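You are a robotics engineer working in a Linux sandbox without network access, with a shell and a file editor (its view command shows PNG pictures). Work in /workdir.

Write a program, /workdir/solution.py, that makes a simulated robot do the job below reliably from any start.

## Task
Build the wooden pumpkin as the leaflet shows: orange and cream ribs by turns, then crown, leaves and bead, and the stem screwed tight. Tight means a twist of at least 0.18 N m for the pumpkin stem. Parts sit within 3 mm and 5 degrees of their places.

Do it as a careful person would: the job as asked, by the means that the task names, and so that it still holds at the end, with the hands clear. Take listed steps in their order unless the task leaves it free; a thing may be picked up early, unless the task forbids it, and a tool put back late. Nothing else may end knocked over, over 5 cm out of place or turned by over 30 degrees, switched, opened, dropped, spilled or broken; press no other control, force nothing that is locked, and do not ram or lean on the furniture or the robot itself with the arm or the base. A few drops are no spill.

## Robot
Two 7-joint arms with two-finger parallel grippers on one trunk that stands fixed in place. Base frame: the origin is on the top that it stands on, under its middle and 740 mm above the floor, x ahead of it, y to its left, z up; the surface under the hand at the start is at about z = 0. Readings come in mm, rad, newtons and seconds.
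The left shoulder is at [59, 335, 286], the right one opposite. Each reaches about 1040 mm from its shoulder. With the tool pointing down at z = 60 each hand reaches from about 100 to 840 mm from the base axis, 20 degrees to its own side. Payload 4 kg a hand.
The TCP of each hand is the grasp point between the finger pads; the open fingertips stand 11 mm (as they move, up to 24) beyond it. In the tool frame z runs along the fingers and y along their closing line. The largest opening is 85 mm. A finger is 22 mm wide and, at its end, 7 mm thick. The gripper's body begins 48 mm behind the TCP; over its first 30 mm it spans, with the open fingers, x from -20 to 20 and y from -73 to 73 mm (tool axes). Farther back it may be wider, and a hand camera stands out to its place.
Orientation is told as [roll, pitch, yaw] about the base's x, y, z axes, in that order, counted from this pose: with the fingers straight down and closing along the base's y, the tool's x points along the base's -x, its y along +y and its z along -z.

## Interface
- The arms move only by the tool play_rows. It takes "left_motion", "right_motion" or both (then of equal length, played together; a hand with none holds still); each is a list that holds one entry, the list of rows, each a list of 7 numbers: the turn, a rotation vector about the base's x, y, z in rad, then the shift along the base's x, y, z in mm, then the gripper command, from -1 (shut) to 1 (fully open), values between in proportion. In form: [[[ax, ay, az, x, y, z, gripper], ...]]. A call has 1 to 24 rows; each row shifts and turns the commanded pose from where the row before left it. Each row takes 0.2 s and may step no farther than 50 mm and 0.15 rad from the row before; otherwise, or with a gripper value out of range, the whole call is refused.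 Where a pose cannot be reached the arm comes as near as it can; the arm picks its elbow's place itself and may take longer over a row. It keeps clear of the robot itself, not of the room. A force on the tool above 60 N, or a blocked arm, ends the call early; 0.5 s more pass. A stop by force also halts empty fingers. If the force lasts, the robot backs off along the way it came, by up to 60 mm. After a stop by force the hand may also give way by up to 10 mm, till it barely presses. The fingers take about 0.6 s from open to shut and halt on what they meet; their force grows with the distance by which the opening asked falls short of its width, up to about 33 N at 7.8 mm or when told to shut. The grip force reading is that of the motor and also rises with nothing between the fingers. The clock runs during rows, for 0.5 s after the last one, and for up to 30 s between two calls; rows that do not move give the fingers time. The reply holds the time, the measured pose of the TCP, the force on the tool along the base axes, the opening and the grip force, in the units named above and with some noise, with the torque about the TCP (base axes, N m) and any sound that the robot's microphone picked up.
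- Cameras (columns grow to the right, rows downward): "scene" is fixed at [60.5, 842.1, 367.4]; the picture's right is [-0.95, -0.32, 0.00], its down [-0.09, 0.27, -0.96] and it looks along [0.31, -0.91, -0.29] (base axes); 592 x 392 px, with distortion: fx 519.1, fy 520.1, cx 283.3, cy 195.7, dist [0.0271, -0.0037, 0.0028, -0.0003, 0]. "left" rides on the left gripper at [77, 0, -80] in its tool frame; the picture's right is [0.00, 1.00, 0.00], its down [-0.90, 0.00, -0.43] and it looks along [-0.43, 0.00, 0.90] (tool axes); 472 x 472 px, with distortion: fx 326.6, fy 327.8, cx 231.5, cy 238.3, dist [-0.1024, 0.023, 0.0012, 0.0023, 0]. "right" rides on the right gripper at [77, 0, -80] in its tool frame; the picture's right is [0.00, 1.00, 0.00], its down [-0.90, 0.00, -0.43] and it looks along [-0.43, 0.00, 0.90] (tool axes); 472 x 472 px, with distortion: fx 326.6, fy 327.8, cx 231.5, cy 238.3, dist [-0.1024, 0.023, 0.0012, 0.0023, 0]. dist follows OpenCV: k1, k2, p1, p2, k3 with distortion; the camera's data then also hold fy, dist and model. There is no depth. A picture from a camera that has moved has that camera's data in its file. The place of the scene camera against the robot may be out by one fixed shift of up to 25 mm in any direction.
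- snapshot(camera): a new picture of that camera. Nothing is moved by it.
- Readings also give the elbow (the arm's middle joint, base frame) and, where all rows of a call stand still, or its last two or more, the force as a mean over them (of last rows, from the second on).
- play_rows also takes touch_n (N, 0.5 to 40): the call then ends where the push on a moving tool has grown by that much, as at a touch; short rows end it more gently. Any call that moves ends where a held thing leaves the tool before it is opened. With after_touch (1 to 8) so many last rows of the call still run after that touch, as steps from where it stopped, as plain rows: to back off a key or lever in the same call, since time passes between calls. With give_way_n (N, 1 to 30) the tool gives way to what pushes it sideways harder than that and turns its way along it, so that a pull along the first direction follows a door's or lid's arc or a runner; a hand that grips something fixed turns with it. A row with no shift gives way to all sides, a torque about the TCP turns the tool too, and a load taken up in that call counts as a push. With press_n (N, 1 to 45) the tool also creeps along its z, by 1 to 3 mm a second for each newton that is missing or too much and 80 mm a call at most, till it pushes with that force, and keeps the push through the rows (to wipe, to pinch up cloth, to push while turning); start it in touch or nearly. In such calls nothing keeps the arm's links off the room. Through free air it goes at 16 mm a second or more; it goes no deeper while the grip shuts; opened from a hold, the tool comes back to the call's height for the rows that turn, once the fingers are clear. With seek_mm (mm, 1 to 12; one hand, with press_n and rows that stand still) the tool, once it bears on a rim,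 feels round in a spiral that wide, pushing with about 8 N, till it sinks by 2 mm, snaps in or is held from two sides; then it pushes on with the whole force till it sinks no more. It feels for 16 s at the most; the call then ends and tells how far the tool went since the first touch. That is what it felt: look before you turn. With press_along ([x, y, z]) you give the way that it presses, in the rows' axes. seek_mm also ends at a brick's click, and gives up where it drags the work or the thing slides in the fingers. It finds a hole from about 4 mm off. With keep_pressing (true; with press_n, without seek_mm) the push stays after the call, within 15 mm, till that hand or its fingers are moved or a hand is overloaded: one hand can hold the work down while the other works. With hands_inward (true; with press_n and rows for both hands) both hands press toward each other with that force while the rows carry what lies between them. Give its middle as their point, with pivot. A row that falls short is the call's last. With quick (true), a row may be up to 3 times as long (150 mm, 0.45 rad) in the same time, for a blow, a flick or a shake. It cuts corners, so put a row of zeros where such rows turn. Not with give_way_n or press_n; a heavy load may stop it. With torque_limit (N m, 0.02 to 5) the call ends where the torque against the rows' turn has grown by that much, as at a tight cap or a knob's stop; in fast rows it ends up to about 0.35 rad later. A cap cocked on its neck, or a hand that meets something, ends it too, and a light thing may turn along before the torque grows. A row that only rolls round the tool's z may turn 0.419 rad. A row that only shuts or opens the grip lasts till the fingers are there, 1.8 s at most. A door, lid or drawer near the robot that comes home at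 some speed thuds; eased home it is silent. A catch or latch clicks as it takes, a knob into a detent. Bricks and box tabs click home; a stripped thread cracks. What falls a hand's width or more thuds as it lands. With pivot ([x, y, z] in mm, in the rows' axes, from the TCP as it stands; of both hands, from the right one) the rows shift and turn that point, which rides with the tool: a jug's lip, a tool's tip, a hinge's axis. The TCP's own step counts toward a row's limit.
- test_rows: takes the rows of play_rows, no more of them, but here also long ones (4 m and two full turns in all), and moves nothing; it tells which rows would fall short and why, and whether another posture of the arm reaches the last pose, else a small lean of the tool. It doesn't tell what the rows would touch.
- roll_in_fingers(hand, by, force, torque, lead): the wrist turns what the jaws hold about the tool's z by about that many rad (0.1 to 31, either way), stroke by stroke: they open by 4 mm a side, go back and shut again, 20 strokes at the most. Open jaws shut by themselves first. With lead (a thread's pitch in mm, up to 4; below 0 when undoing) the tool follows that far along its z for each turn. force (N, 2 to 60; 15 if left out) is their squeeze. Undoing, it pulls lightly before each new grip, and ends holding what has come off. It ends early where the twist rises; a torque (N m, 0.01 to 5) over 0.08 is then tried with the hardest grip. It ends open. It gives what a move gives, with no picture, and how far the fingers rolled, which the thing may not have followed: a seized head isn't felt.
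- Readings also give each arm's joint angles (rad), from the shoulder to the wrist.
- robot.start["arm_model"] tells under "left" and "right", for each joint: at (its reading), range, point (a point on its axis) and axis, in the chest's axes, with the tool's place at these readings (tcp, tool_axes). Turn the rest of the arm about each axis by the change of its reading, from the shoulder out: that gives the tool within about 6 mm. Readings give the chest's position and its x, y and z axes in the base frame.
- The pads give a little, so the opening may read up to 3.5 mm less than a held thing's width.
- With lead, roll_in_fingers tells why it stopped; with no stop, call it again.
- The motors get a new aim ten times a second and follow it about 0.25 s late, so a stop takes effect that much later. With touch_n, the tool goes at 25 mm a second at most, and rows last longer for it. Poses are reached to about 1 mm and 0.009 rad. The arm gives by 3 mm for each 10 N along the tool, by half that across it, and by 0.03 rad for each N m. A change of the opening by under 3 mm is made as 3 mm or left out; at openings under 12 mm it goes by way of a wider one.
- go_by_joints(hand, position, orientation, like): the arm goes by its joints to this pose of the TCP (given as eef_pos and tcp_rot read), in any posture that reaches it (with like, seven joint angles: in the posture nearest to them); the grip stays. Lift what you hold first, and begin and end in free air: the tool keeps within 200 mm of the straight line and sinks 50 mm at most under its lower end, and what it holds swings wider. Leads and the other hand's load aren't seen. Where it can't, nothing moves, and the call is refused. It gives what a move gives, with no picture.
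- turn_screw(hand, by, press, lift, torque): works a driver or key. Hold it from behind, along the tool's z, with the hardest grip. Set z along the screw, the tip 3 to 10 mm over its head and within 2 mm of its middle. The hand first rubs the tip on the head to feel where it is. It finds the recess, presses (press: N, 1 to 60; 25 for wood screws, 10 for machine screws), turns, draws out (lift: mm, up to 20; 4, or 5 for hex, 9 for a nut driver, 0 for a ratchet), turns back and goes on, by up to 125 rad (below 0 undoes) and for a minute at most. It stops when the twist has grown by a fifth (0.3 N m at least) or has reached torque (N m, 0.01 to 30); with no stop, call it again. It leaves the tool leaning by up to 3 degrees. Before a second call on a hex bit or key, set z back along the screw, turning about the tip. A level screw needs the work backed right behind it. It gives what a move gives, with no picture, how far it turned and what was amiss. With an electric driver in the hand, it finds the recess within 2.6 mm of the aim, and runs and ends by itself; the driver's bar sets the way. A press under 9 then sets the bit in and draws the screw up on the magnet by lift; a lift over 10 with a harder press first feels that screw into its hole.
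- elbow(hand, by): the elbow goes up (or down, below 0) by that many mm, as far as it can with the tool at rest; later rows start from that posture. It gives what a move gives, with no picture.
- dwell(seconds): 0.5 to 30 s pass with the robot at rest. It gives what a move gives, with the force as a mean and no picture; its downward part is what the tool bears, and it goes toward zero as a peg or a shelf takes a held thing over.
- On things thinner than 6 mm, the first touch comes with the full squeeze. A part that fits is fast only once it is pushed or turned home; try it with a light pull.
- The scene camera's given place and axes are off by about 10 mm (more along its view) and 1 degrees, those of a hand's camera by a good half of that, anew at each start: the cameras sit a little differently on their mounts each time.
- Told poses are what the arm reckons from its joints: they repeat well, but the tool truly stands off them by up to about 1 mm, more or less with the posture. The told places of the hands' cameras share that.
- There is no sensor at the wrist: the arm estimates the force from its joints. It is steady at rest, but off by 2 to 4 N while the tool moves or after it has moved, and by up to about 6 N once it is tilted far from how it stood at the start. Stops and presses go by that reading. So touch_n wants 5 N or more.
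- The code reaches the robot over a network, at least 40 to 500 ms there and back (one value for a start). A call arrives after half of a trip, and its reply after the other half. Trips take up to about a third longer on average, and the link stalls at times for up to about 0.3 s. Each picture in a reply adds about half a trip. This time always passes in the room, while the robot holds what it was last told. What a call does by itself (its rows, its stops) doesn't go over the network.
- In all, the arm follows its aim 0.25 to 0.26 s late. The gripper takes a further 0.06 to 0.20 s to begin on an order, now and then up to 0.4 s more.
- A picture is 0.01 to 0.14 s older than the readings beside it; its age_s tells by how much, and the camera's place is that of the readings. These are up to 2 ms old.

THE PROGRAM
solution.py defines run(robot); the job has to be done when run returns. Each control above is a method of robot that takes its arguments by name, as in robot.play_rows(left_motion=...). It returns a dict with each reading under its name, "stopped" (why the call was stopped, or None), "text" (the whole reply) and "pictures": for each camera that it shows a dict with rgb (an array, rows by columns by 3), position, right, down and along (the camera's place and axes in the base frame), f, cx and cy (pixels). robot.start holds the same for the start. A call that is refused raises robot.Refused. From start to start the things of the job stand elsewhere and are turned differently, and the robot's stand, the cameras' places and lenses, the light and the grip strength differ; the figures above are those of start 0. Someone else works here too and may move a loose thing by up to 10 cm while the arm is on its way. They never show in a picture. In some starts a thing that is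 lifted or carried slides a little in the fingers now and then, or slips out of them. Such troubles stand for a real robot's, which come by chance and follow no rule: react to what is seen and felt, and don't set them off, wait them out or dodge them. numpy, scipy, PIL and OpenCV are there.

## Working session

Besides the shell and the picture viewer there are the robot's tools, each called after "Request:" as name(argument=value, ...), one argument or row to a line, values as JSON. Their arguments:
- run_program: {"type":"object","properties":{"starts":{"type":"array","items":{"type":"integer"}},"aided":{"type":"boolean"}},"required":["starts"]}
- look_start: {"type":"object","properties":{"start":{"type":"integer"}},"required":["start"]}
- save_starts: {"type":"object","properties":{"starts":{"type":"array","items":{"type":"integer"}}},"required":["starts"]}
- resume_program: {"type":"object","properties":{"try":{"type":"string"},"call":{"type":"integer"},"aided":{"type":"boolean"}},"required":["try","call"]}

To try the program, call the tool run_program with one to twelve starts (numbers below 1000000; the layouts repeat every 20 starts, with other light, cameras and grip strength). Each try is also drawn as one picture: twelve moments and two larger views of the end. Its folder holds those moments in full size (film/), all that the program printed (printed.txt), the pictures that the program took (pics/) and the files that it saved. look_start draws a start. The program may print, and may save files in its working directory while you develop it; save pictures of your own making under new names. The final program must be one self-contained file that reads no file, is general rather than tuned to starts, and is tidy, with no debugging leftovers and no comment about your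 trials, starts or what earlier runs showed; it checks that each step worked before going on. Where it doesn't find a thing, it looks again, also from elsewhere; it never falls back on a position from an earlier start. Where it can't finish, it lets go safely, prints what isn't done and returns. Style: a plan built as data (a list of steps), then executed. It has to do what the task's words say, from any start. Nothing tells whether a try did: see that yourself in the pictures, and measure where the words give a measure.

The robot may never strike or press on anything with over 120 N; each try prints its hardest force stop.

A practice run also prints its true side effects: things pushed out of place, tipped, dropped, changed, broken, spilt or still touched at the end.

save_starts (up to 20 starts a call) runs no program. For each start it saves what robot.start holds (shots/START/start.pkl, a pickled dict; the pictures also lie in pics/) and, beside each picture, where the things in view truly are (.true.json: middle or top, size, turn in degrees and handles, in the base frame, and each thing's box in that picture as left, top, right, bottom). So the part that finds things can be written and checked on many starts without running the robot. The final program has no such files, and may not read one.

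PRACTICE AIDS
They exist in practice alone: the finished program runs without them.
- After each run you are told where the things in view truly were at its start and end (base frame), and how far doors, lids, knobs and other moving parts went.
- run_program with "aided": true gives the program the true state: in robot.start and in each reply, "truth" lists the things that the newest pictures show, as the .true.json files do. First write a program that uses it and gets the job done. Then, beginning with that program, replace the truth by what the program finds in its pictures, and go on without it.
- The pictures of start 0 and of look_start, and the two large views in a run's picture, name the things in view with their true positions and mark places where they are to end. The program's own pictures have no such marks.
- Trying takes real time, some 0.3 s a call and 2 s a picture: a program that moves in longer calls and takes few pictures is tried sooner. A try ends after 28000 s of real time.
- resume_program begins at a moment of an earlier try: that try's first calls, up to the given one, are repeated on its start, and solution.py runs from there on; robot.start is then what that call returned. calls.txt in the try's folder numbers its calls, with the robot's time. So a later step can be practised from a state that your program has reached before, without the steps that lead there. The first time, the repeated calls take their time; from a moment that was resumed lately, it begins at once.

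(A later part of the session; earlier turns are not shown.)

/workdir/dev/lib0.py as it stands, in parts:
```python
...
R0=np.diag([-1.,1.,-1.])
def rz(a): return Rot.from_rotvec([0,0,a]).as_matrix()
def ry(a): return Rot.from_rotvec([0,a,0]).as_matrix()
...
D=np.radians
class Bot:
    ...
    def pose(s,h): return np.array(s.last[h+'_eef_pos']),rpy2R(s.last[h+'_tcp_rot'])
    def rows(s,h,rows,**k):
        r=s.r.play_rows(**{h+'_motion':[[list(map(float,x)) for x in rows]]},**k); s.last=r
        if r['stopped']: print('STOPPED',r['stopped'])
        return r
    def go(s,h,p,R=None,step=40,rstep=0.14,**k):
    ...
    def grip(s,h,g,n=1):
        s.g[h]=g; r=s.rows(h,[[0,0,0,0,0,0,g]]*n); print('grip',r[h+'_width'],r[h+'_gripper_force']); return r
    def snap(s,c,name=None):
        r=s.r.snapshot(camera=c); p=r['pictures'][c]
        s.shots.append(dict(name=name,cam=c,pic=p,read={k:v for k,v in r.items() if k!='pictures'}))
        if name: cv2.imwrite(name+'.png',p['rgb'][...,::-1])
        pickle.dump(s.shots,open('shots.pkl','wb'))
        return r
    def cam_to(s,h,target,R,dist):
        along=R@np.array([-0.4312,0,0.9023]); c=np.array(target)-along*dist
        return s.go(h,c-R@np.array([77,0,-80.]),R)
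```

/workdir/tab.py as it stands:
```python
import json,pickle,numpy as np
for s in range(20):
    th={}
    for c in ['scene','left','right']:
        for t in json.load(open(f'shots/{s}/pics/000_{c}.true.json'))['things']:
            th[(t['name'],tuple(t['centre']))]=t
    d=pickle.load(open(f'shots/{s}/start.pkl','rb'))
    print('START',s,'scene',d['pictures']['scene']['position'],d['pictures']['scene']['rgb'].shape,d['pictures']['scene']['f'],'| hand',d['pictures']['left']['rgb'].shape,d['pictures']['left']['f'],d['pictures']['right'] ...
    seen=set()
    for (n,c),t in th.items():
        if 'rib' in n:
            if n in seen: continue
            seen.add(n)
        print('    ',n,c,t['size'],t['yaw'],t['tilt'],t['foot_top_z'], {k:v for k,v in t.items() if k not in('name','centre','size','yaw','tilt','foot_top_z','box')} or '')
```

View /workdir/pics/a.png

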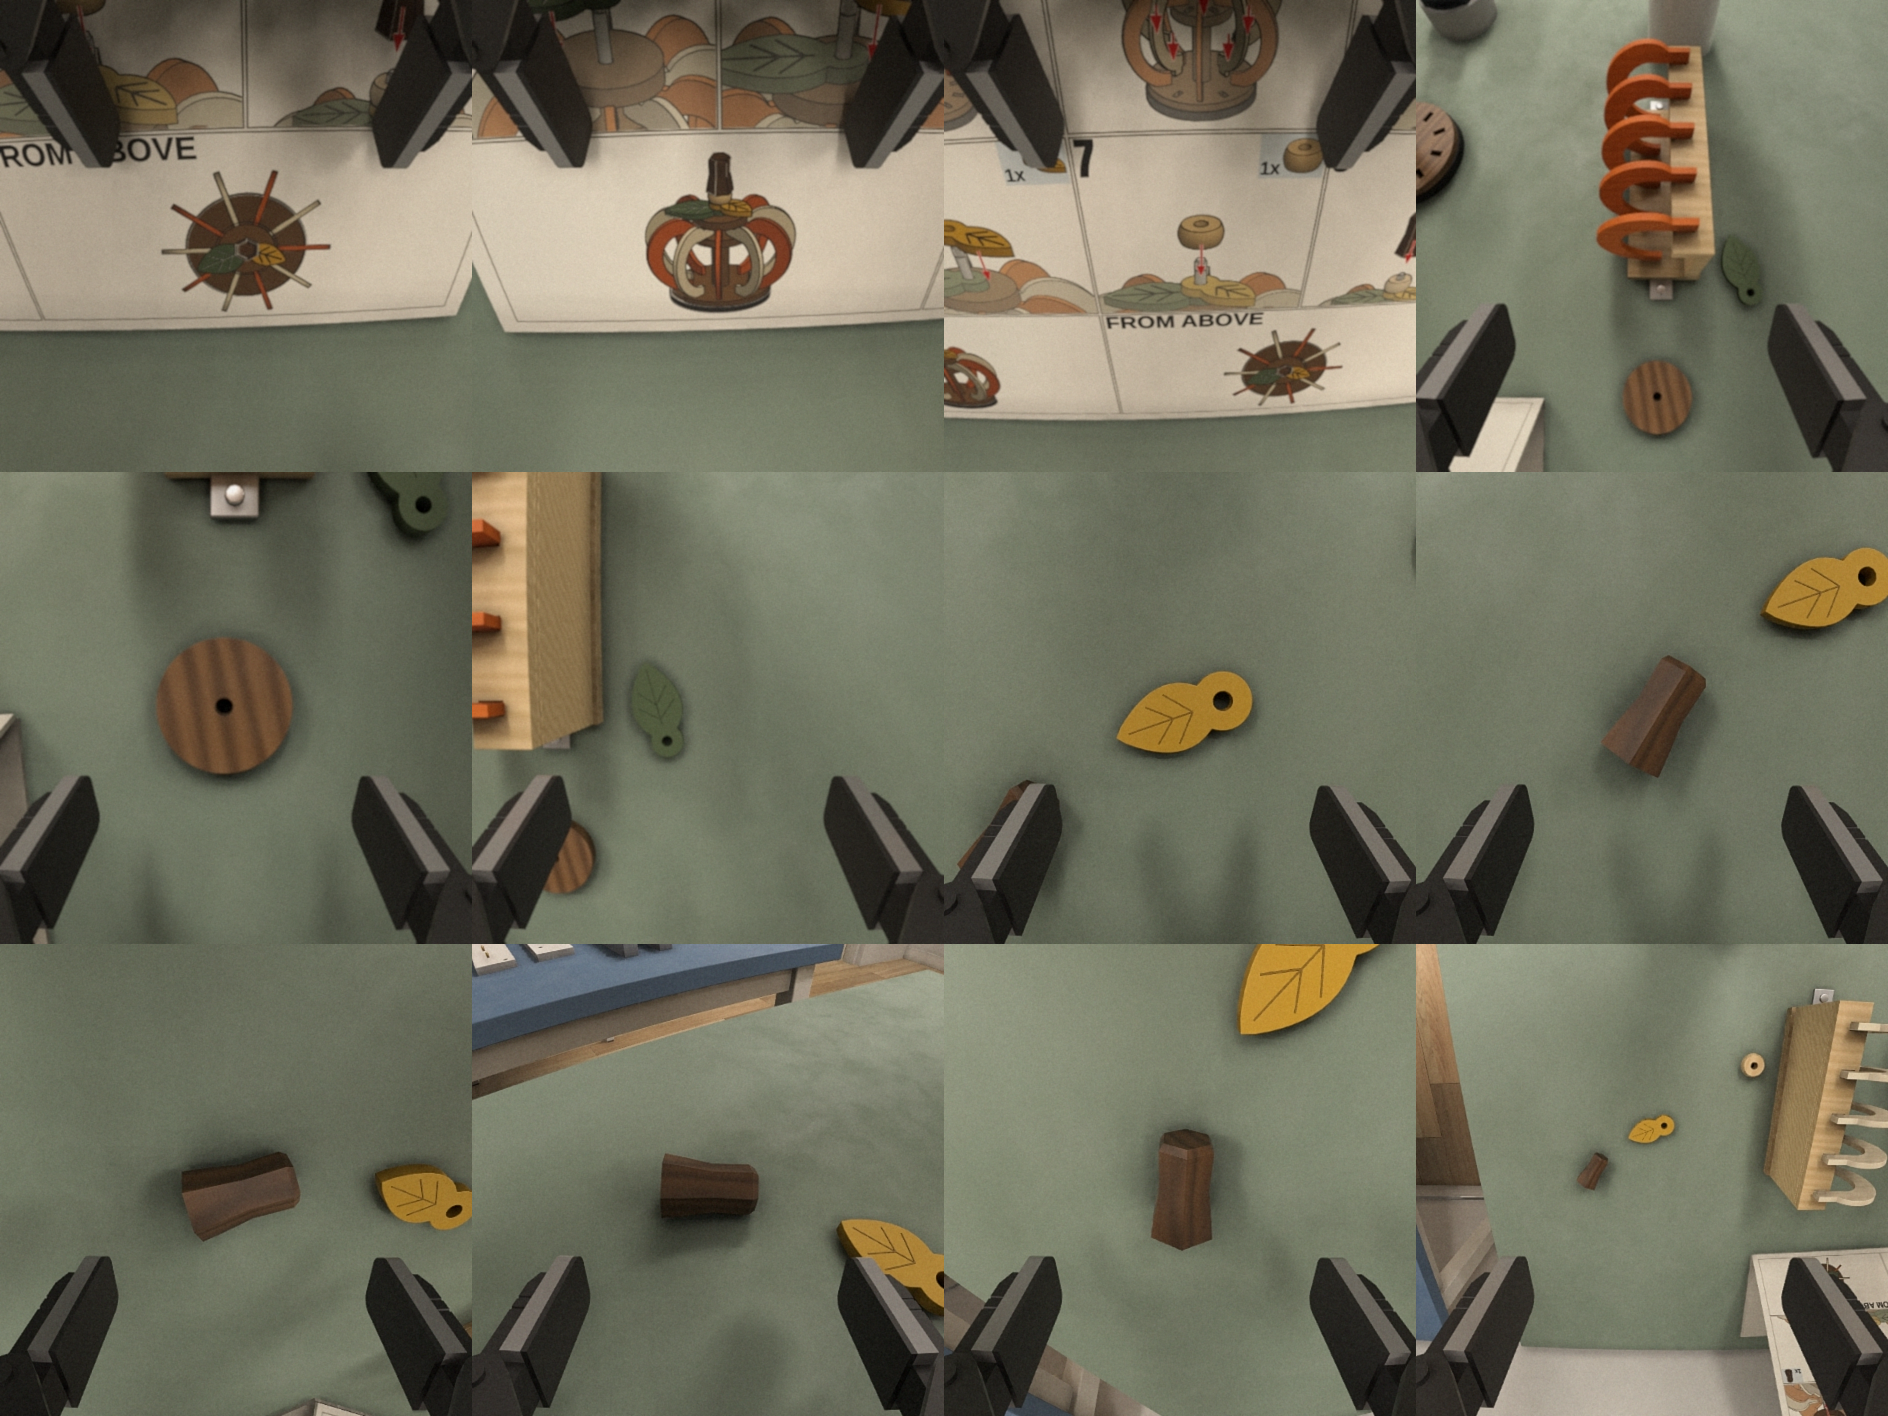

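View /workdir/runs/004_start0/film.png

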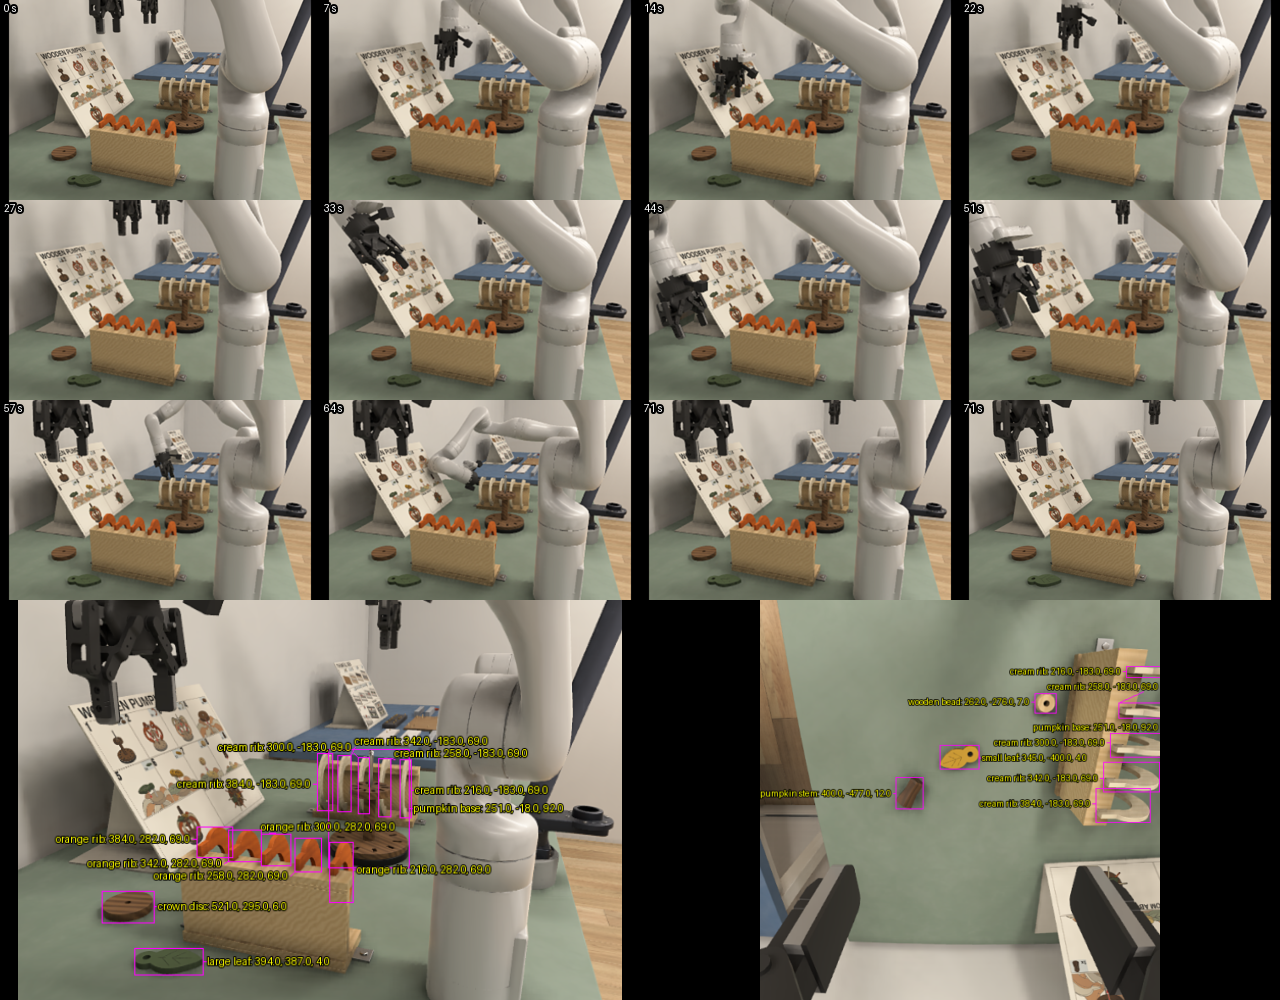

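```bash
cd /workdir
cat > dev/e3.py <<'E'
def run(robot):
    b=Bot(robot)
    b.go('right',[400,-400,350],R0)
    B=np.array([251,-18,90.])
    b.go('left',[330,100,330],R0)
    k=0
    for yaw,pitch,d in [(0,0,240),(0,25,210),(45,-10,220),(90,0,220),(90,25,210),(135,10,220),(180,0,220),(180,25,210),(225,10,220),(270,0,230)]:
        R=rz(D(yaw))@ry(D(pitch))@R0
        p,Rc=b.pose('left')
        b.cam_to('left',B,R,d); b.snap('left',f'b{k}'); k+=1
    b.go('left',[330,100,300],rz(D(180))@R0)
    R=rz(D(90))@R0
    b.g['left']=-0.4
    b.go('left',[384,270,220],R); b.snap('left','pre0')
    b.go('left',[384,270,160],R); b.snap('left','pre1')
    b.go('left',[384,270,130],R,touch_n=8); b.snap('left','pre2')
    b.grip('left',-1); b.snap('left','held0'); b.snap('scene','held0s')
    b.go('left',[384,270,170],R,step=10); b.snap('left','held1')
    b.go('left',[384,270,300],R)
    b.go('right',[330,-250,330],ry(D(-64.5))@R0)
    b.go('left',[500,0,400],R)
    for i,(d,dy,dz) in enumerate([(190,0,0),(260,0,0),(190,40,0)]):
        b.cam_to('right',[500,10+dy,335+dz],ry(D(-64.5))@R0,d); r=b.snap('right',f'side{i}')
    b.cam_to('right',[500,10,335],rz(D(40))@ry(D(-64.5))@R0,200); r=b.snap('right',f'side3')
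    print(r['truth'])
E
cat dev/lib0.py dev/e3.py > solution.py
```

```text
(no output)
```

Request:
run_program(
  starts=[0],
  aided=true,
)

```text
start 0: the program ran to its end; ended at 60 s after 45 calls; force stops 0; side effects: pk orange4 is still touched; picture: runs/005_start0/film.png
truly, at the start (base frame, mm): pumpkin base middle [251.0, -18.0, 92.0], turned 150.0 degrees; orange rib middle [216.0, 282.0, 69.0], turned -90.0 degrees; orange rib middle [258.0, 282.0, 69.0], turned -90.0 degrees; orange rib middle [300.0, 282.0, 69.0], turned -90.0 degrees; orange rib middle [342.0, 282.0, 69.0], turned -90.0 degrees; orange rib middle [384.0, 282.0, 69.0], turned -90.0 degrees; cream rib middle [216.0, -183.0, 69.0], turned 90.0 degrees; cream rib middle [258.0, -183.0, 69.0], turned 90.0 degrees; cream rib middle [300.0, -183.0, 69.0], turned 90.0 degrees; cream rib middle [342.0, -183.0, 69.0], turned 90.0 degrees; cream rib middle [384.0, -183.0, 69.0], turned 90.0 degrees; crown disc middle [521.0, 295.0, 6.0], turned -165.0 degrees; large leaf middle [394.0, 387.0, 4.0], turned -164.0 degrees; small leaf middle [345.0, -400.0, 4.0], turned -70.0 degrees; pumpkin stem middle [400.0, -477.0, 12.0], turned -122.0 degrees; leaflet middle [625.0, -23.0, 133.0], turned -88.0 degrees
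truly, at the end (base frame, mm): pumpkin base middle [251.0, -18.0, 92.0], turned 150.0 degrees; orange rib middle [216.0, 282.0, 69.0], turned -90.0 degrees; orange rib middle [258.0, 282.0, 69.0], turned -90.0 degrees; orange rib middle [300.0, 282.0, 69.0], turned -90.0 degrees; orange rib middle [342.0, 282.0, 69.0], turned -90.0 degrees; orange rib middle [499.0, 13.0, 339.0], turned -90.0 degrees; cream rib middle [216.0, -183.0, 69.0], turned 90.0 degrees; cream rib middle [258.0, -183.0, 69.0], turned 90.0 degrees; cream rib middle [300.0, -183.0, 69.0], turned 90.0 degrees; cream rib middle [342.0, -183.0, 69.0], turned 90.0 degrees; cream rib middle [384.0, -183.0, 69.0], turned 90.0 degrees; crown disc middle [521.0, 295.0, 6.0], turned -165.0 degrees; large leaf middle [394.0, 387.0, 4.0], turned -164.0 degrees; leaflet middle [625.0, -23.0, 133.0], turned -88.0 degrees
 [ 330 -250  330] err [ 12.2 -27.2   3.5] [-0.005  0.205  0.003] F [-1.0, 1.3, -1.3] t 46.7
go left [500   0 400] err [-1.1 -0.5 -1. ] [-0.005 -0.002  0.002] F [0.6, -0.7, 1.1] t 49.3
go right [415.3  10.  369.9] err [ 0.6 -0.7  0.2] [ 0.001 -0.002 -0.   ] F [-0.2, 2.5, -1.3] t 52.6
go right [345.3  10.  369.9] err [-0.   0.7  0.1] [ 0.001 -0.002 -0.   ] F [0.1, 1.4, -2.3] t 55.0
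go right [415.3  50.  369.9] err [ 0.4 -0.1 -0.3] [ 0.001 -0.002 -0.   ] F [-0.7, 2.8, -1.3] t 57.0
go right [427.5 -50.8 369.9] err [-1.   0.4  0.1] [-0.007  0.     0.003] F [0.2, 1.4, -0.6] t 59.5
[{'name': 'pumpkin base', 'centre': [251.0, -18.0, 92.0], 'size': [140.0, 140.0, 184.0], 'yaw': 150.0, 'tilt': 0, 'foot_top_z': [0.0, 184.0]}, {'name': 'orange rib', 'centre': [216.0, 282.0, 69.0], 'size': [82.0, 6.0, 128.0], 'yaw': -90.0, 'tilt': 0, 'foot_top_z': [5.0, 134.0]}, {'name': 'orange rib', 'centre': [258.0, 282.0, 69.0], 'size': [82.0, 6.0, 128.0], 'yaw': -90.0, 'tilt': 0, 'foot_top_z': [5.0, 134.0]}, {'name': 'orange rib', 'centre': [300.0, 282.0, 69.0], 'size': [82.0, 6.0, 128.0], 'yaw': -90.0, 'tilt': 0, 'foot_top_z': [5.0, 134.0]}, {'name': 'orange rib', 'centre': [342.0, 282.0, 69.0], 'size': [82.0, 6.0, 128.0], 'yaw': -90.0, 'tilt': 0, 'foot_top_z': [5.0, 134.0]}, {'name': 'orange rib', 'centre': [499.0, 13.0, 339.0], 'size': [82.0, 6.0, 128.0], 'yaw': -90.0, 'tilt': 0, 'foot_top_z': [275.0, 403.0]}, {'name': 'cream rib', 'centre': [216.0, -183.0, 69.0], 'size': [82.0, 6.0, 128.0], 'yaw': 90.0, 'tilt': 0, 'foot_top_z': [5.0, 134.0]}, {'name': 'cream rib', 'centre': [258.0, -183.0, 69.0], 'size': [82.0, 6.0, 128.0], 'yaw': 90.0, 'tilt': 0, 'foot_top_z': [5.0, 134.0]}, {'name': 'cream rib', 'centre': [300.0, -183.0, 69.0], 'size': [82.0, 6.0, 128.0], 'yaw': 90.0, 'tilt': 0, 'foot_top_z': [5.0, 134.0]}, {'name': 'cream rib', 'centre': [342.0, -183.0, 69.0], 'size': [82.0, 6.0, 128.0], 'yaw': 90.0, 'tilt': 0, 'foot_top_z': [5.0, 134.0]}, {'name': 'cream rib', 'centre': [384.0, -183.0, 69.0], 'size': [82.0, 6.0, 128.0], 'yaw': 90.0, 'tilt': 0, 'foot_top_z': [5.0, 134.0]}, {'name': 'crown disc', 'centre': [521.0, 295.0, 6.0], 'size': [66.0, 66.0, 12.0], 'yaw': -165.0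, 'tilt': 0, 'foot_top_z': [0.0, 12.0]}, {'name': 'large leaf', 'centre': [394.0, 387.0, 4.0], 'size': [79.0, 39.0, 8.0], 'yaw': -164.0, 'tilt': 0, 'foot_top_z': [0.0, 8.0]}, {'name': 'leaflet', 'centre': [625.0, -23.0, 133.0], 'size': [420.0, 193.0, 265.0], 'yaw': -88.0, 'tilt': 0, 'foot_top_z': [0.0, 265.0]}]
```

```bash
cd /workdir; cut -c1-150 runs/005_start0/printed.txt | head -24; cat > dev/mont.py <<'E'
import cv2,numpy as np,sys
# usage: mont.py out cols scale files...
out,cols,sc=sys.argv[1],int(sys.argv[2]),float(sys.argv[3])
L=[cv2.imread(f) for f in sys.argv[4:]]
h=max(i.shape[0] for i in L);w=max(i.shape[1] for i in L)
L=[cv2.copyMakeBorder(i,0,h-i.shape[0],0,w-i.shape[1],cv2.BORDER_CONSTANT) for i in L]
while len(L)%cols: L.append(L[0]*0)
m=np.vstack([np.hstack(L[i:i+cols]) for i in range(0,len(L),cols)])
cv2.imwrite(out,cv2.resize(m,None,fx=sc,fy=sc,interpolation=cv2.INTER_CUBIC if sc>1 else cv2.INTER_AREA))
E
cd runs/005_start0; python3 ../../dev/mont.py ../../pics/a.png 3 1.0 pre1.png held0.png held1.png side0.png side1.png side3.png
```

```text
go right [ 400 -400  350] err [-0.3 -0.2 -0.2] [ 0.003 -0.004  0.   ] F [0.7, 0.2, -0.6] t 1.5
go left [330 100 330] err [-0.9  0.1 -0.1] [ 0.002 -0.002  0.   ] F [0.7, 0.2, 0.1] t 3.1
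go left [224.5 -18.  226.6] err [ 1.4 -0.5 -0.4] [ 0.002 -0.    -0.002] F [0.5, -0.6, 0.3] t 5.0
go left [285. -18. 195.] err [ 0.2  1.1 -0.3] [-0.004 -0.     0.002] F [1.0, -1.7, -0.9] t 7.2
go left [224.  -45.  203.6] err [ 1.1 -0.7  0.8] [-0.006 -0.001  0.005] F [2.1, -0.5, -0.5] t 10.0
go left [251.  -35.9 208.5] err [-0.6  0.1 -0.6] [ 0.     0.005 -0.002] F [-0.1, -1.0, -1.2] t 12.4
go left [251.  16. 195.] err [-0.8 -0.4  1.1] [ 0.001 -0.003 -0.004] F [0.7, 0.8, 0.3] t 14.5
go left [248.9 -15.9 209.8] err [ 0.   0.2 -0.9] [-0.002 -0.005  0.001] F [1.0, -0.3, 1.3] t 17.3
go left [268.9 -18.  208.5] err [0.1 0.4 0.1] [-0.003  0.011 -0.   ] F [-0.4, 0.3, -0.1] t 19.7
go left [217. -18. 195.] err [-0.1 -0.4  0.1] [ 0.002 -0.004  0.002] F [0.3, 1.4, 0.0] t 21.8
go left [248.9 -20.1 209.8] err [-0.1  0.2  0.7] [ 0.004 -0.001 -0.003] F [0.3, 0.3, 1.5] t 24.2
go left [251.    4.2 217.5] err [-0.3 -0.1  0.1] [-0.002 -0.     0.003] F [1.3, -1.1, -0.7] t 26.6
go left [330 100 300] err [0.2 0.2 0. ] [-0.007 -0.002  0.   ] F [1.0, -0.6, -0.3] t 30.3
go left [384 270 220] err [ 0.1  0.6 -0.7] [-0.002  0.    -0.002] F [0.9, 0.2, 1.1] t 33.5
go left [384 270 160] err [0.  0.1 0.6] [0. 0. 0.] F [-0.7, -1.0, -0.3] t 35.2
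go left [384 270 130] err [ 0.4 -0.3 -0.6] [ 0.    -0.002  0.002] F [0.3, -1.4, -0.3] t 37.8
grip 5.9 32.1
go left [384 270 170] err [-0.8  0.1  0.6] [0.007 0.    0.   ] F [-1.7, -0.8, 1.2] t 42.1
go left [384 270 300] err [ 0.5  0.  -0.2] [0. 0. 0.] F [0.3, 0.4, -0.3] t 44.1
go right [ 330 -250  330] err [ 12.2 -27.2   3.5] [-0.005  0.205  0.003] F [-1.0, 1.3, -1.3] t 46.7
go left [500   0 400] err [-1.1 -0.5 -1. ] [-0.005 -0.002  0.002] F [0.6, -0.7, 1.1] t 49.3
go right [415.3  10.  369.9] err [ 0.6 -0.7  0.2] [ 0.001 -0.002 -0.   ] F [-0.2, 2.5, -1.3] t 52.6
go right [345.3  10.  369.9] err [-0.   0.7  0.1] [ 0.001 -0.002 -0.   ] F [0.1, 1.4, -2.3] t 55.0
go right [415.3  50.  369.9] err [ 0.4 -0.1 -0.3] [ 0.001 -0.002 -0.   ] F [-0.7, 2.8, -1.3] t 57.0
```

View /workdir/pics/a.png

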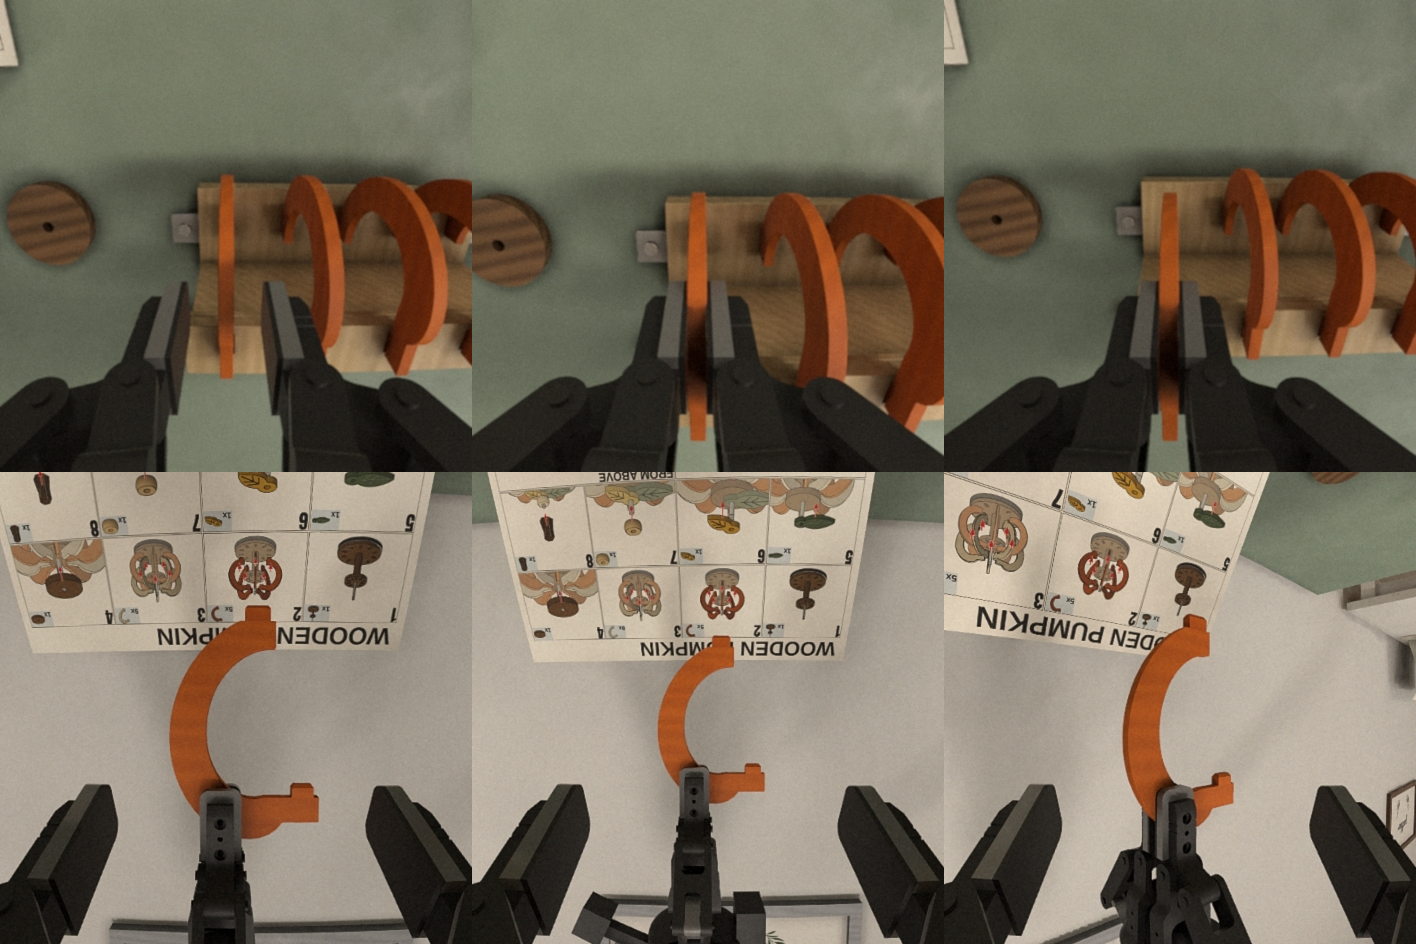

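```bash
cd /workdir; cat > dev/geo.py <<'E'
import numpy as np, cv2, pickle
from scipy.spatial.transform import Rotation as Rot
exec(open('/workdir/dev/lib0.py').read())
def camof(p,dx=np.zeros(6)):
    Rc=np.column_stack([p['right'],p['down'],p['along']]); u,_,v=np.linalg.svd(Rc); Rc=u@v
    return p['position']+Rc@dx[:3],Rc@Rot.from_rotvec(dx[3:]).as_matrix()
def proj(p,X,dx=np.zeros(6)):
    c,Rc=camof(p,dx); Y=(np.asarray(X,float)-c)@Rc
    x,y=Y[...,0]/Y[...,2],Y[...,1]/Y[...,2]; k1,k2,p1,p2,k3=p['dist']; r2=x*x+y*y; f=1+k1*r2+k2*r2*r2+k3*r2**3
    return np.stack([p['cx']+p['f']*(x*f+2*p1*x*y+p2*(r2+2*x*x)),p['cy']+p['fy']*(y*f+p1*(r2+2*y*y)+2*p2*x*y)],-1)
def rect(p,o,a,b,ra,rb,res,dx=np.zeros(6)):
    A,B=np.meshgrid(np.arange(ra[0],ra[1],res),np.arange(rb[1],rb[0],-res))
    uv=proj(p,np.array(o)+A[...,None]*np.array(a)+B[...,None]*np.array(b),dx).astype(np.float32)
    return cv2.remap(p['rgb'][...,::-1].copy(),uv[...,0],uv[...,1],cv2.INTER_CUBIC)
def grid(im,ra,rb,res,step=10):
    im=im.copy()
    for a in range(int(np.ceil(ra[0]/step))*step,int(ra[1]),step):
        x=int(round((a-ra[0])/res)); im[:,x]=im[:,x]*.6+np.array([100,100,0]); cv2.putText(im,str(a),(x+1,10),0,.35,(255,255,255))
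    for b in range(int(np.ceil(rb[0]/step))*step+step,int(rb[1]),step):
        y=int(round((rb[1]-b)/res)); im[y]=im[y]*.6+np.array([100,100,0]); cv2.putText(im,str(b),(1,y-1),0,.35,(255,255,255))
    return im
E
cat > dev/m1.py <<'E'
exec(open('/workdir/dev/geo.py').read())
S={s['name']:s for s in pickle.load(open('runs/005_start0/shots.pkl','rb'))}
# outline extents at several assumed depths
for n in ['side0','side1','side2','side3']:
  p=S[n]['pic']
  for x in [492,496,500]:
    im=rect(p,[x,0,0],[0,-1,0],[0,0,1],(-70,50),(265,415),.125).astype(float)
    m=((im[...,2]-im[...,0])>85).astype(np.uint8); k,l,st,_=cv2.connectedComponentsWithStats(m); 
    ys,xs=np.nonzero(np.isin(l,[i for i in range(1,k) if st[i,4]>8000]))
    print(n,x,xs.min()/8-70,xs.max()/8-70,415-ys.max()/8,415-ys.min()/8,(xs.max()-xs.min())/8,(ys.max()-ys.min())/8)
p=S['side0']['pic']
im=rect(p,[496,0,0],[0,-1,0],[0,0,1],(-70,50),(265,415),.15)
cv2.imwrite('pics/a.png',grid(im,(-70,50),(265,415),.15))
print(S['side0']['read']['left_eef_pos'] if 'left_eef_pos' in S['side0']['read'] else S['side0']['read'].keys())
E
python3 dev/m1.py
```

```text
side0 492 -57.25 25.25 277.125 405.375 82.5 128.25
side0 496 -58.25 26.125 275.875 407.0 84.375 131.125
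side0 500 -59.375 26.875 274.625 408.5 86.25 133.875
side1 492 -57.0 24.875 277.875 405.625 81.875 127.75
side1 496 -57.75 25.5 277.0 406.75 83.25 129.75
side1 500 -58.5 26.0 276.125 407.875 84.5 131.75
side2 492 -56.75 25.875 276.5 405.25 82.625 128.75
side2 496 -56.875 27.5 275.25 406.875 84.375 131.625
side2 500 -57.0 29.25 273.875 408.375 86.25 134.5
side3 492 -54.75 31.75 276.75 405.625 86.5 128.875
side3 496 -59.625 29.375 275.125 407.5 89.0 132.375
side3 500 -64.375 27.0 273.5 409.5 91.375 136.0
dict_keys(['stopped', 'text', 'taken', 'truth'])
```

View /workdir/pics/a.png

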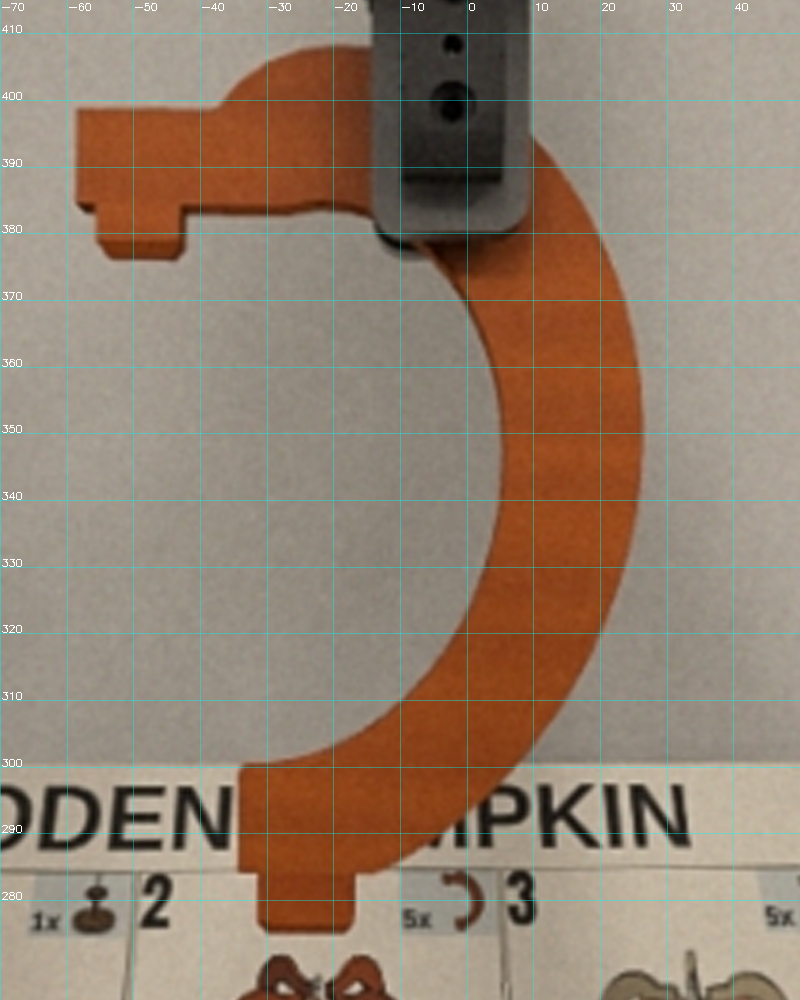

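```bash
cd /workdir; cat > dev/m2.py <<'E'
exec(open('/workdir/dev/geo.py').read())
from scipy.optimize import least_squares
from scipy.ndimage import map_coordinates, gaussian_filter1d
S={s['name']:s for s in pickle.load(open('runs/005_start0/shots.pkl','rb'))}
V=[S[f'b{k}']['pic'] for k in range(10)]
def blobs(p):
    g=p['rgb'].astype(np.float32).mean(2); bg=cv2.morphologyEx(cv2.GaussianBlur(g,(0,0),.7),cv2.MORPH_CLOSE,cv2.getStructuringElement(cv2.MORPH_ELLIPSE,(19,19)))
    m=(cv2.GaussianBlur(g,(0,0),.7)<.55*bg).astype(np.uint8); k,l,st,c=cv2.connectedComponentsWithStats(m)
    return np.array([c[i] for i in range(1,k) if 25<st[i,4]<400])
BL=[blobs(p) for p in V]
def model(q):
    a=q[2]+np.arange(10)*np.pi/5
    return np.vstack([np.c_[q[0]+r*np.cos(a),q[1]+r*np.sin(a),np.full(10,h)] for r,h in [(q[3],q[4]),(q[5],q[6])]])
best=None
for yaw in [150,168]:
  q=np.array([251,-18,D(yaw),50,22,26,120,0,0,0,0,0,0.])
  for th in [16,12,8,5,3,2,2]:
    M=[]
    for i,p in enumerate(V):
        uv=proj(p,model(q),q[7:]); d=np.linalg.norm(uv[:,None]-BL[i][None],axis=2)
        M.append([(j,BL[i][d[j].argmin()]) for j in range(20) if d[j].min()<th])
    def res(q): return np.concatenate([(proj(V[i],model(q)[[j for j,_ in m]],q[7:])-np.array([u for _,u in m])).ravel() for i,m in enumerate(M) if m]+[q[7:10]/10,q[10:]/.02])
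    o=least_squares(res,q,loss='soft_l1'); q=o.x
  print(yaw,sum(map(len,M)),np.std(o.fun),np.round(q[:7],2),np.degrees(q[2]),np.round(q[7:10],2),np.degrees(q[10:]).round(2))
  if best is None or sum(map(len,M))>best[0]: best=sum(map(len,M)),q
q=best[1]; np.save('dev/q.npy',q)
a=rz(q[2]); ims=[]
for i,h,r in [(0,q[4],80),(4,q[6],45)]:
    ims.append(grid(rect(V[i],[q[0],q[1],h],a[:,0],a[:,1],(-r,r),(-r,r),r/400,q[7:]),(-r,r),(-r,r),r/400)[:800,:800])
cv2.imwrite('pics/a.png',np.hstack(ims))
E
python3 dev/m2.py
```

```text
150 134 0.41184724767478204 [250.66 -17.89   2.63  51.61  20.52  25.78 119.65] 150.5940905608072 [0.82 1.86 4.76] [-0.15  0.65 -0.4 ]
168 21 0.8235790103548106 [250.39 -17.76   2.88  47.72  23.52  27.1  114.61] 165.28208492613282 [5.37 2.46 2.85] [ 2.27 -2.19  2.36]
```

View /workdir/pics/a.png

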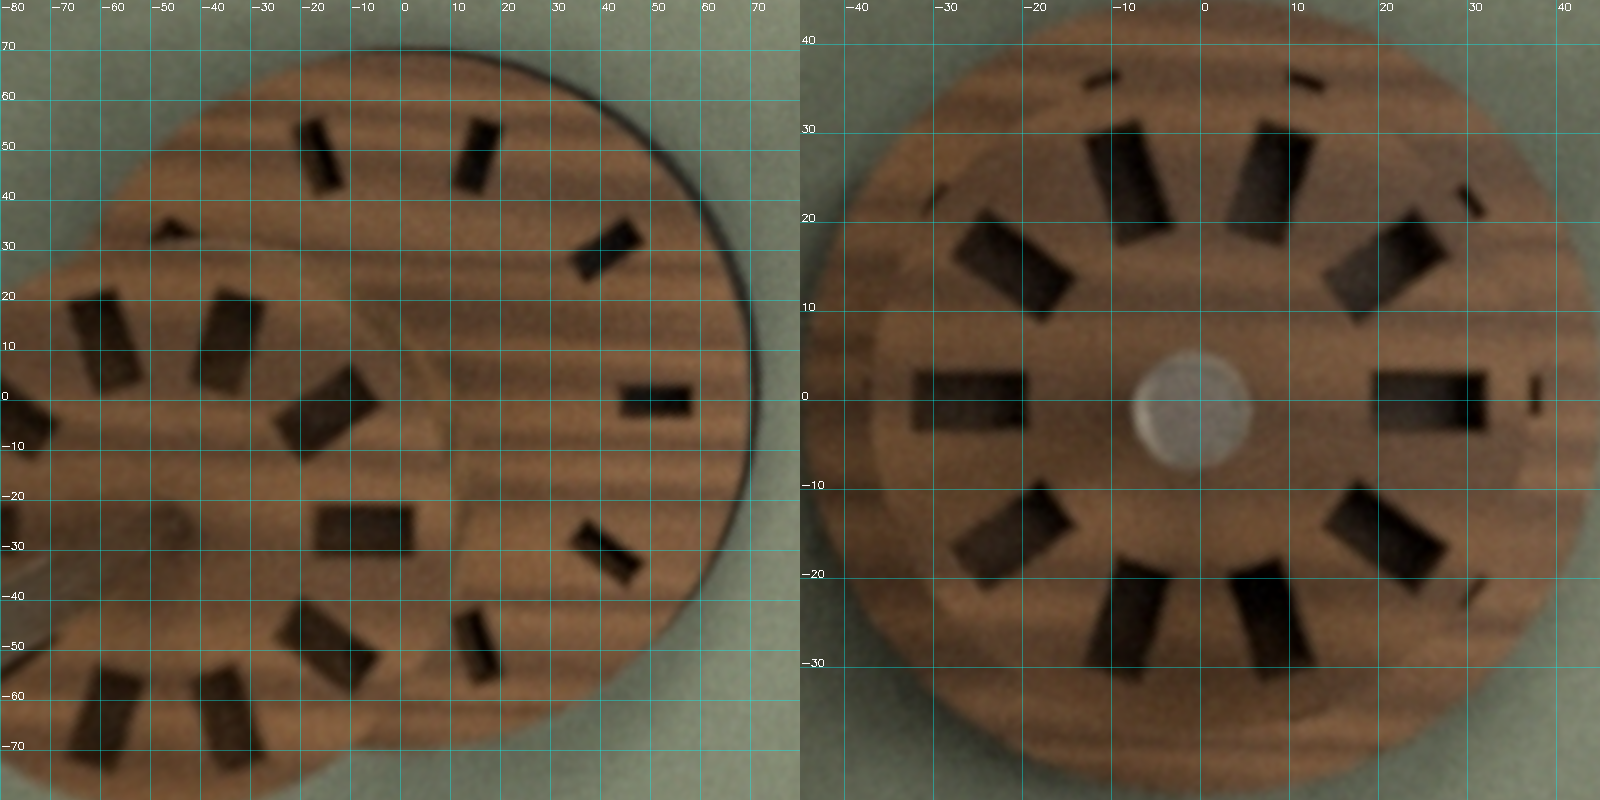

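```bash
cd /workdir; grep -n . runs/005_start0/calls.txt | sed -n 30,37p; cat > dev/e4.py <<'E'
def run(robot):
    b=Bot(robot); h='left'
    B=np.array([250.66,-17.89,0]); a=D(150.6-72)
    R=rz(a+np.pi)@R0; u=np.array([np.cos(a),np.sin(a),0])
    b.go(h,[384,270,300],rz(D(180))@R0)
    b.go(h,B+u*70.5+[0,0,290],R)
    P=B+u*70.5+[0,0,165]
    b.go(h,P,R)
    def show(t):
        p,Rc=b.pose(h); print(t,np.round(p-P,1),np.round(Rot.from_matrix(Rc@R.T).as_rotvec()*1000),b.last[h+'_wrist_force'],b.last[h+'_moment'])
    for i in range(3): b.rows(h,[[0,0,0,0,0,0,-1]]); show('zero')
    for i in range(6): b.rows(h,[[0,0,0,.3,0,0,-1]]); show('+.3x')
    for i in range(6): b.rows(h,[[0,0,0,-.3,0,0,-1]]); show('-.3x')
    for i in range(5): b.rows(h,[[.002,0,0,0,0,0,-1]]); show('+2rx')
    for i in range(5): b.rows(h,[[-.002,0,0,0,0,0,-1]]); show('-2rx')
    for i in range(6): b.go(h,P,R)
    b.snap(h,'hover'); 
    b.go(h,P-[0,0,15],R,step=3); b.snap(h,'hover2')
    b.go(h,P-[0,0,15],R)
    for i in range(9):
        r=b.rows(h,[[0,0,0,0,0,-1,-1]]*2+[[0,0,0,0,0,0,-1]]*2,touch_n=6); show('down')
        if r['stopped']: break
    print(r['text'])
    r=b.snap(h,'in'); print([t for t in r['truth'] if t['name'] in('pumpkin base','orange rib')])
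    b.grip(h,-.6)
    b.go(h,P+[0,0,50],R); r=b.snap(h,'out')
    b.go(h,[330,200,330],rz(D(180))@R0)
    b.go('right',[400,-300,330],rz(D(-90))@R0)
    b.go('right',[400,-200,300],rz(D(-180))@R0)
    b.cam_to('right',[251,-18,100],rz(D(-200))@ry(D(-30))@R0,230); b.snap('right','s0')
    b.cam_to('right',[251,-18,100],rz(D(-190))@ry(D(-45))@R0,230); b.snap('right','s1')
E
cat dev/lib0.py dev/e4.py > solution.py
```

```text
30:30 39.4 s play_rows
31:31 39.7 s snapshot
32:32 40.1 s snapshot
33:33 42.1 s play_rows
34:34 42.4 s snapshot
35:35 44.1 s play_rows
36:36 46.7 s play_rows
37:37 49.3 s play_rows
```

Request:
resume_program(
  try="runs/005_start0",
  call=35,
  aided=true,
)

```text
start 0: the program ran to its end; ended at 114 s after 56 calls; force stops 0; side effects: none; picture: runs/006_start0/film.png
truly, at the start (base frame, mm): pumpkin base middle [251.0, -18.0, 92.0], turned 150.0 degrees; orange rib middle [216.0, 282.0, 69.0], turned -90.0 degrees; orange rib middle [258.0, 282.0, 69.0], turned -90.0 degrees; orange rib middle [300.0, 282.0, 69.0], turned -90.0 degrees; orange rib middle [342.0, 282.0, 69.0], turned -90.0 degrees; orange rib middle [384.0, 282.0, 69.0], turned -90.0 degrees; cream rib middle [216.0, -183.0, 69.0], turned 90.0 degrees; cream rib middle [258.0, -183.0, 69.0], turned 90.0 degrees; cream rib middle [300.0, -183.0, 69.0], turned 90.0 degrees; cream rib middle [342.0, -183.0, 69.0], turned 90.0 degrees; cream rib middle [384.0, -183.0, 69.0], turned 90.0 degrees; crown disc middle [521.0, 295.0, 6.0], turned -165.0 degrees; large leaf middle [394.0, 387.0, 4.0], turned -164.0 degrees; small leaf middle [345.0, -400.0, 4.0], turned -70.0 degrees; pumpkin stem middle [400.0, -477.0, 12.0], turned -122.0 degrees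; leaflet middle [625.0, -23.0, 133.0], turned -88.0 degrees
truly, at the end (base frame, mm): pumpkin base middle [251.0, -18.0, 92.0], turned 150.0 degrees; orange rib middle [216.0, 282.0, 69.0], turned -90.0 degrees; orange rib middle [258.0, 282.0, 69.0], turned -90.0 degrees; orange rib middle [300.0, 282.0, 69.0], turned -90.0 degrees; orange rib middle [342.0, 282.0, 69.0], turned -90.0 degrees; orange rib middle [262.0, 38.0, 79.0], turned 78.0 degrees; cream rib middle [216.0, -183.0, 69.0], turned 90.0 degrees; cream rib middle [258.0, -183.0, 69.0], turned 90.0 degrees; cream rib middle [300.0, -183.0, 69.0], turned 90.0 degrees; cream rib middle [342.0, -183.0, 69.0], turned 90.0 degrees; cream rib middle [384.0, -183.0, 69.0], turned 90.0 degrees; crown disc middle [521.0, 295.0, 6.0], turned -165.0 degrees; large leaf middle [394.0, 387.0, 4.0], turned -164.0 degrees; leaflet middle [625.0, -23.0, 133.0], turned -88.0 degrees
 the tool got
down [  0.2  -0.3 -25.2] [-1.  5. -7.] [0.9, -2.2, 0.8] [0.31, 0.12, 0.03]
time: 97.6
left_eef_pos: [264.8, 50.9, 139.8]
left_tcp_rot: [-0.005, -0.002, -1.777]
left_wrist_force: [0.9, -2.2, 0.8]
left_mean force: [0.17, -2.07, 10.52]
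left_moment: [0.31, 0.12, 0.03]
left_width: 5.9
left_gripper_force: 31.3
left_joint angles: [1.258, 0.344, 0.417, 2.091, -0.208, 0.749, -2.073]
left_elbow: [110.2, 194.8, 681.1]
right_eef_pos: [400.3, -399.7, 349.6]
right_tcp_rot: [0.0, 0.0, -0.002]
right_wrist_force: [0.7, 0.4, -0.3]
right_mean force: [0.67, 0.51, -0.27]
right_moment: [-0.07, 0.0, -0.08]
right_width: 85.1
right_gripper_force: 0.1
right_joint angles: [-1.258, 0.473, -1.585, 1.604, 0.473, 1.546, 2.801]
right_elbow: [106.1, -510.2, 662.9]
left joints allow a turn about the tool's z of: [6.283, -1.745]
chest position: [0.0, 0.0, 285.8]
chest axes: [[1.0, 0.0, 0.0], [0.0, 1.0, 0.0], [0.0, 0.0, 1.0]]
stopped in row 4 (left hand): the force on the tool changed by as much as was asked; the commanded pose now lies on the row's line, as far along as the tool got
[{'name': 'pumpkin base', 'centre': [251.0, -18.0, 92.0], 'size': [140.0, 140.0, 184.0], 'yaw': 150.0, 'tilt': 0, 'foot_top_z': [0.0, 184.0]}, {'name': 'orange rib', 'centre': [216.0, 282.0, 69.0], 'size': [82.0, 6.0, 128.0], 'yaw': -90.0, 'tilt': 0, 'foot_top_z': [5.0, 134.0]}, {'name': 'orange rib', 'centre': [258.0, 282.0, 69.0], 'size': [82.0, 6.0, 128.0], 'yaw': -90.0, 'tilt': 0, 'foot_top_z': [5.0, 134.0]}, {'name': 'orange rib', 'centre': [300.0, 282.0, 69.0], 'size': [82.0, 6.0, 128.0], 'yaw': -90.0, 'tilt': 0, 'foot_top_z': [5.0, 134.0]}, {'name': 'orange rib', 'centre': [342.0, 282.0, 69.0], 'size': [82.0, 6.0, 128.0], 'yaw': -90.0, 'tilt': 0, 'foot_top_z': [5.0, 134.0]}, {'name': 'orange rib', 'centre': [262.0, 38.0, 79.0], 'size': [82.0, 6.0, 128.0], 'yaw': 78.0, 'tilt': 0, 'foot_top_z': [15.0, 144.0]}]
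grip 16.8 0.1
go left [264.6  51.2 215. ] err [-0.4 -0.   0.2] [-0.003 -0.005  0.002] F [1.1, -1.7, -0.7] t 100.4
go left [330 200 330] err [0.4 0.4 0.3] [ 0.005 -0.    -0.006] F [1.6, -1.6, 0.0] t 103.6
go right [ 400 -300  330] err [0.3 0.1 1. ] [ 0.004  0.003 -0.   ] F [-0.9, 0.2, -0.3] t 106.8
go right [ 400 -200  300] err [ 0.5 -0.5 -0.9] [-0.002  0.003  0.002] F [-1.3, 0.2, 0.5] t 110.0
go right [329.  -46.4 199.4] err [-0.3 -0.   0.3] [-0.008  0.002  0.001] F [0.1, 0.5, 0.3] t 111.9
go right [355.2 -36.4 174.5] err [-0.2 -0.1  0.2] [ 0.007  0.    -0.   ] F [0.4, 0.1, 0.2] t 113.7
```

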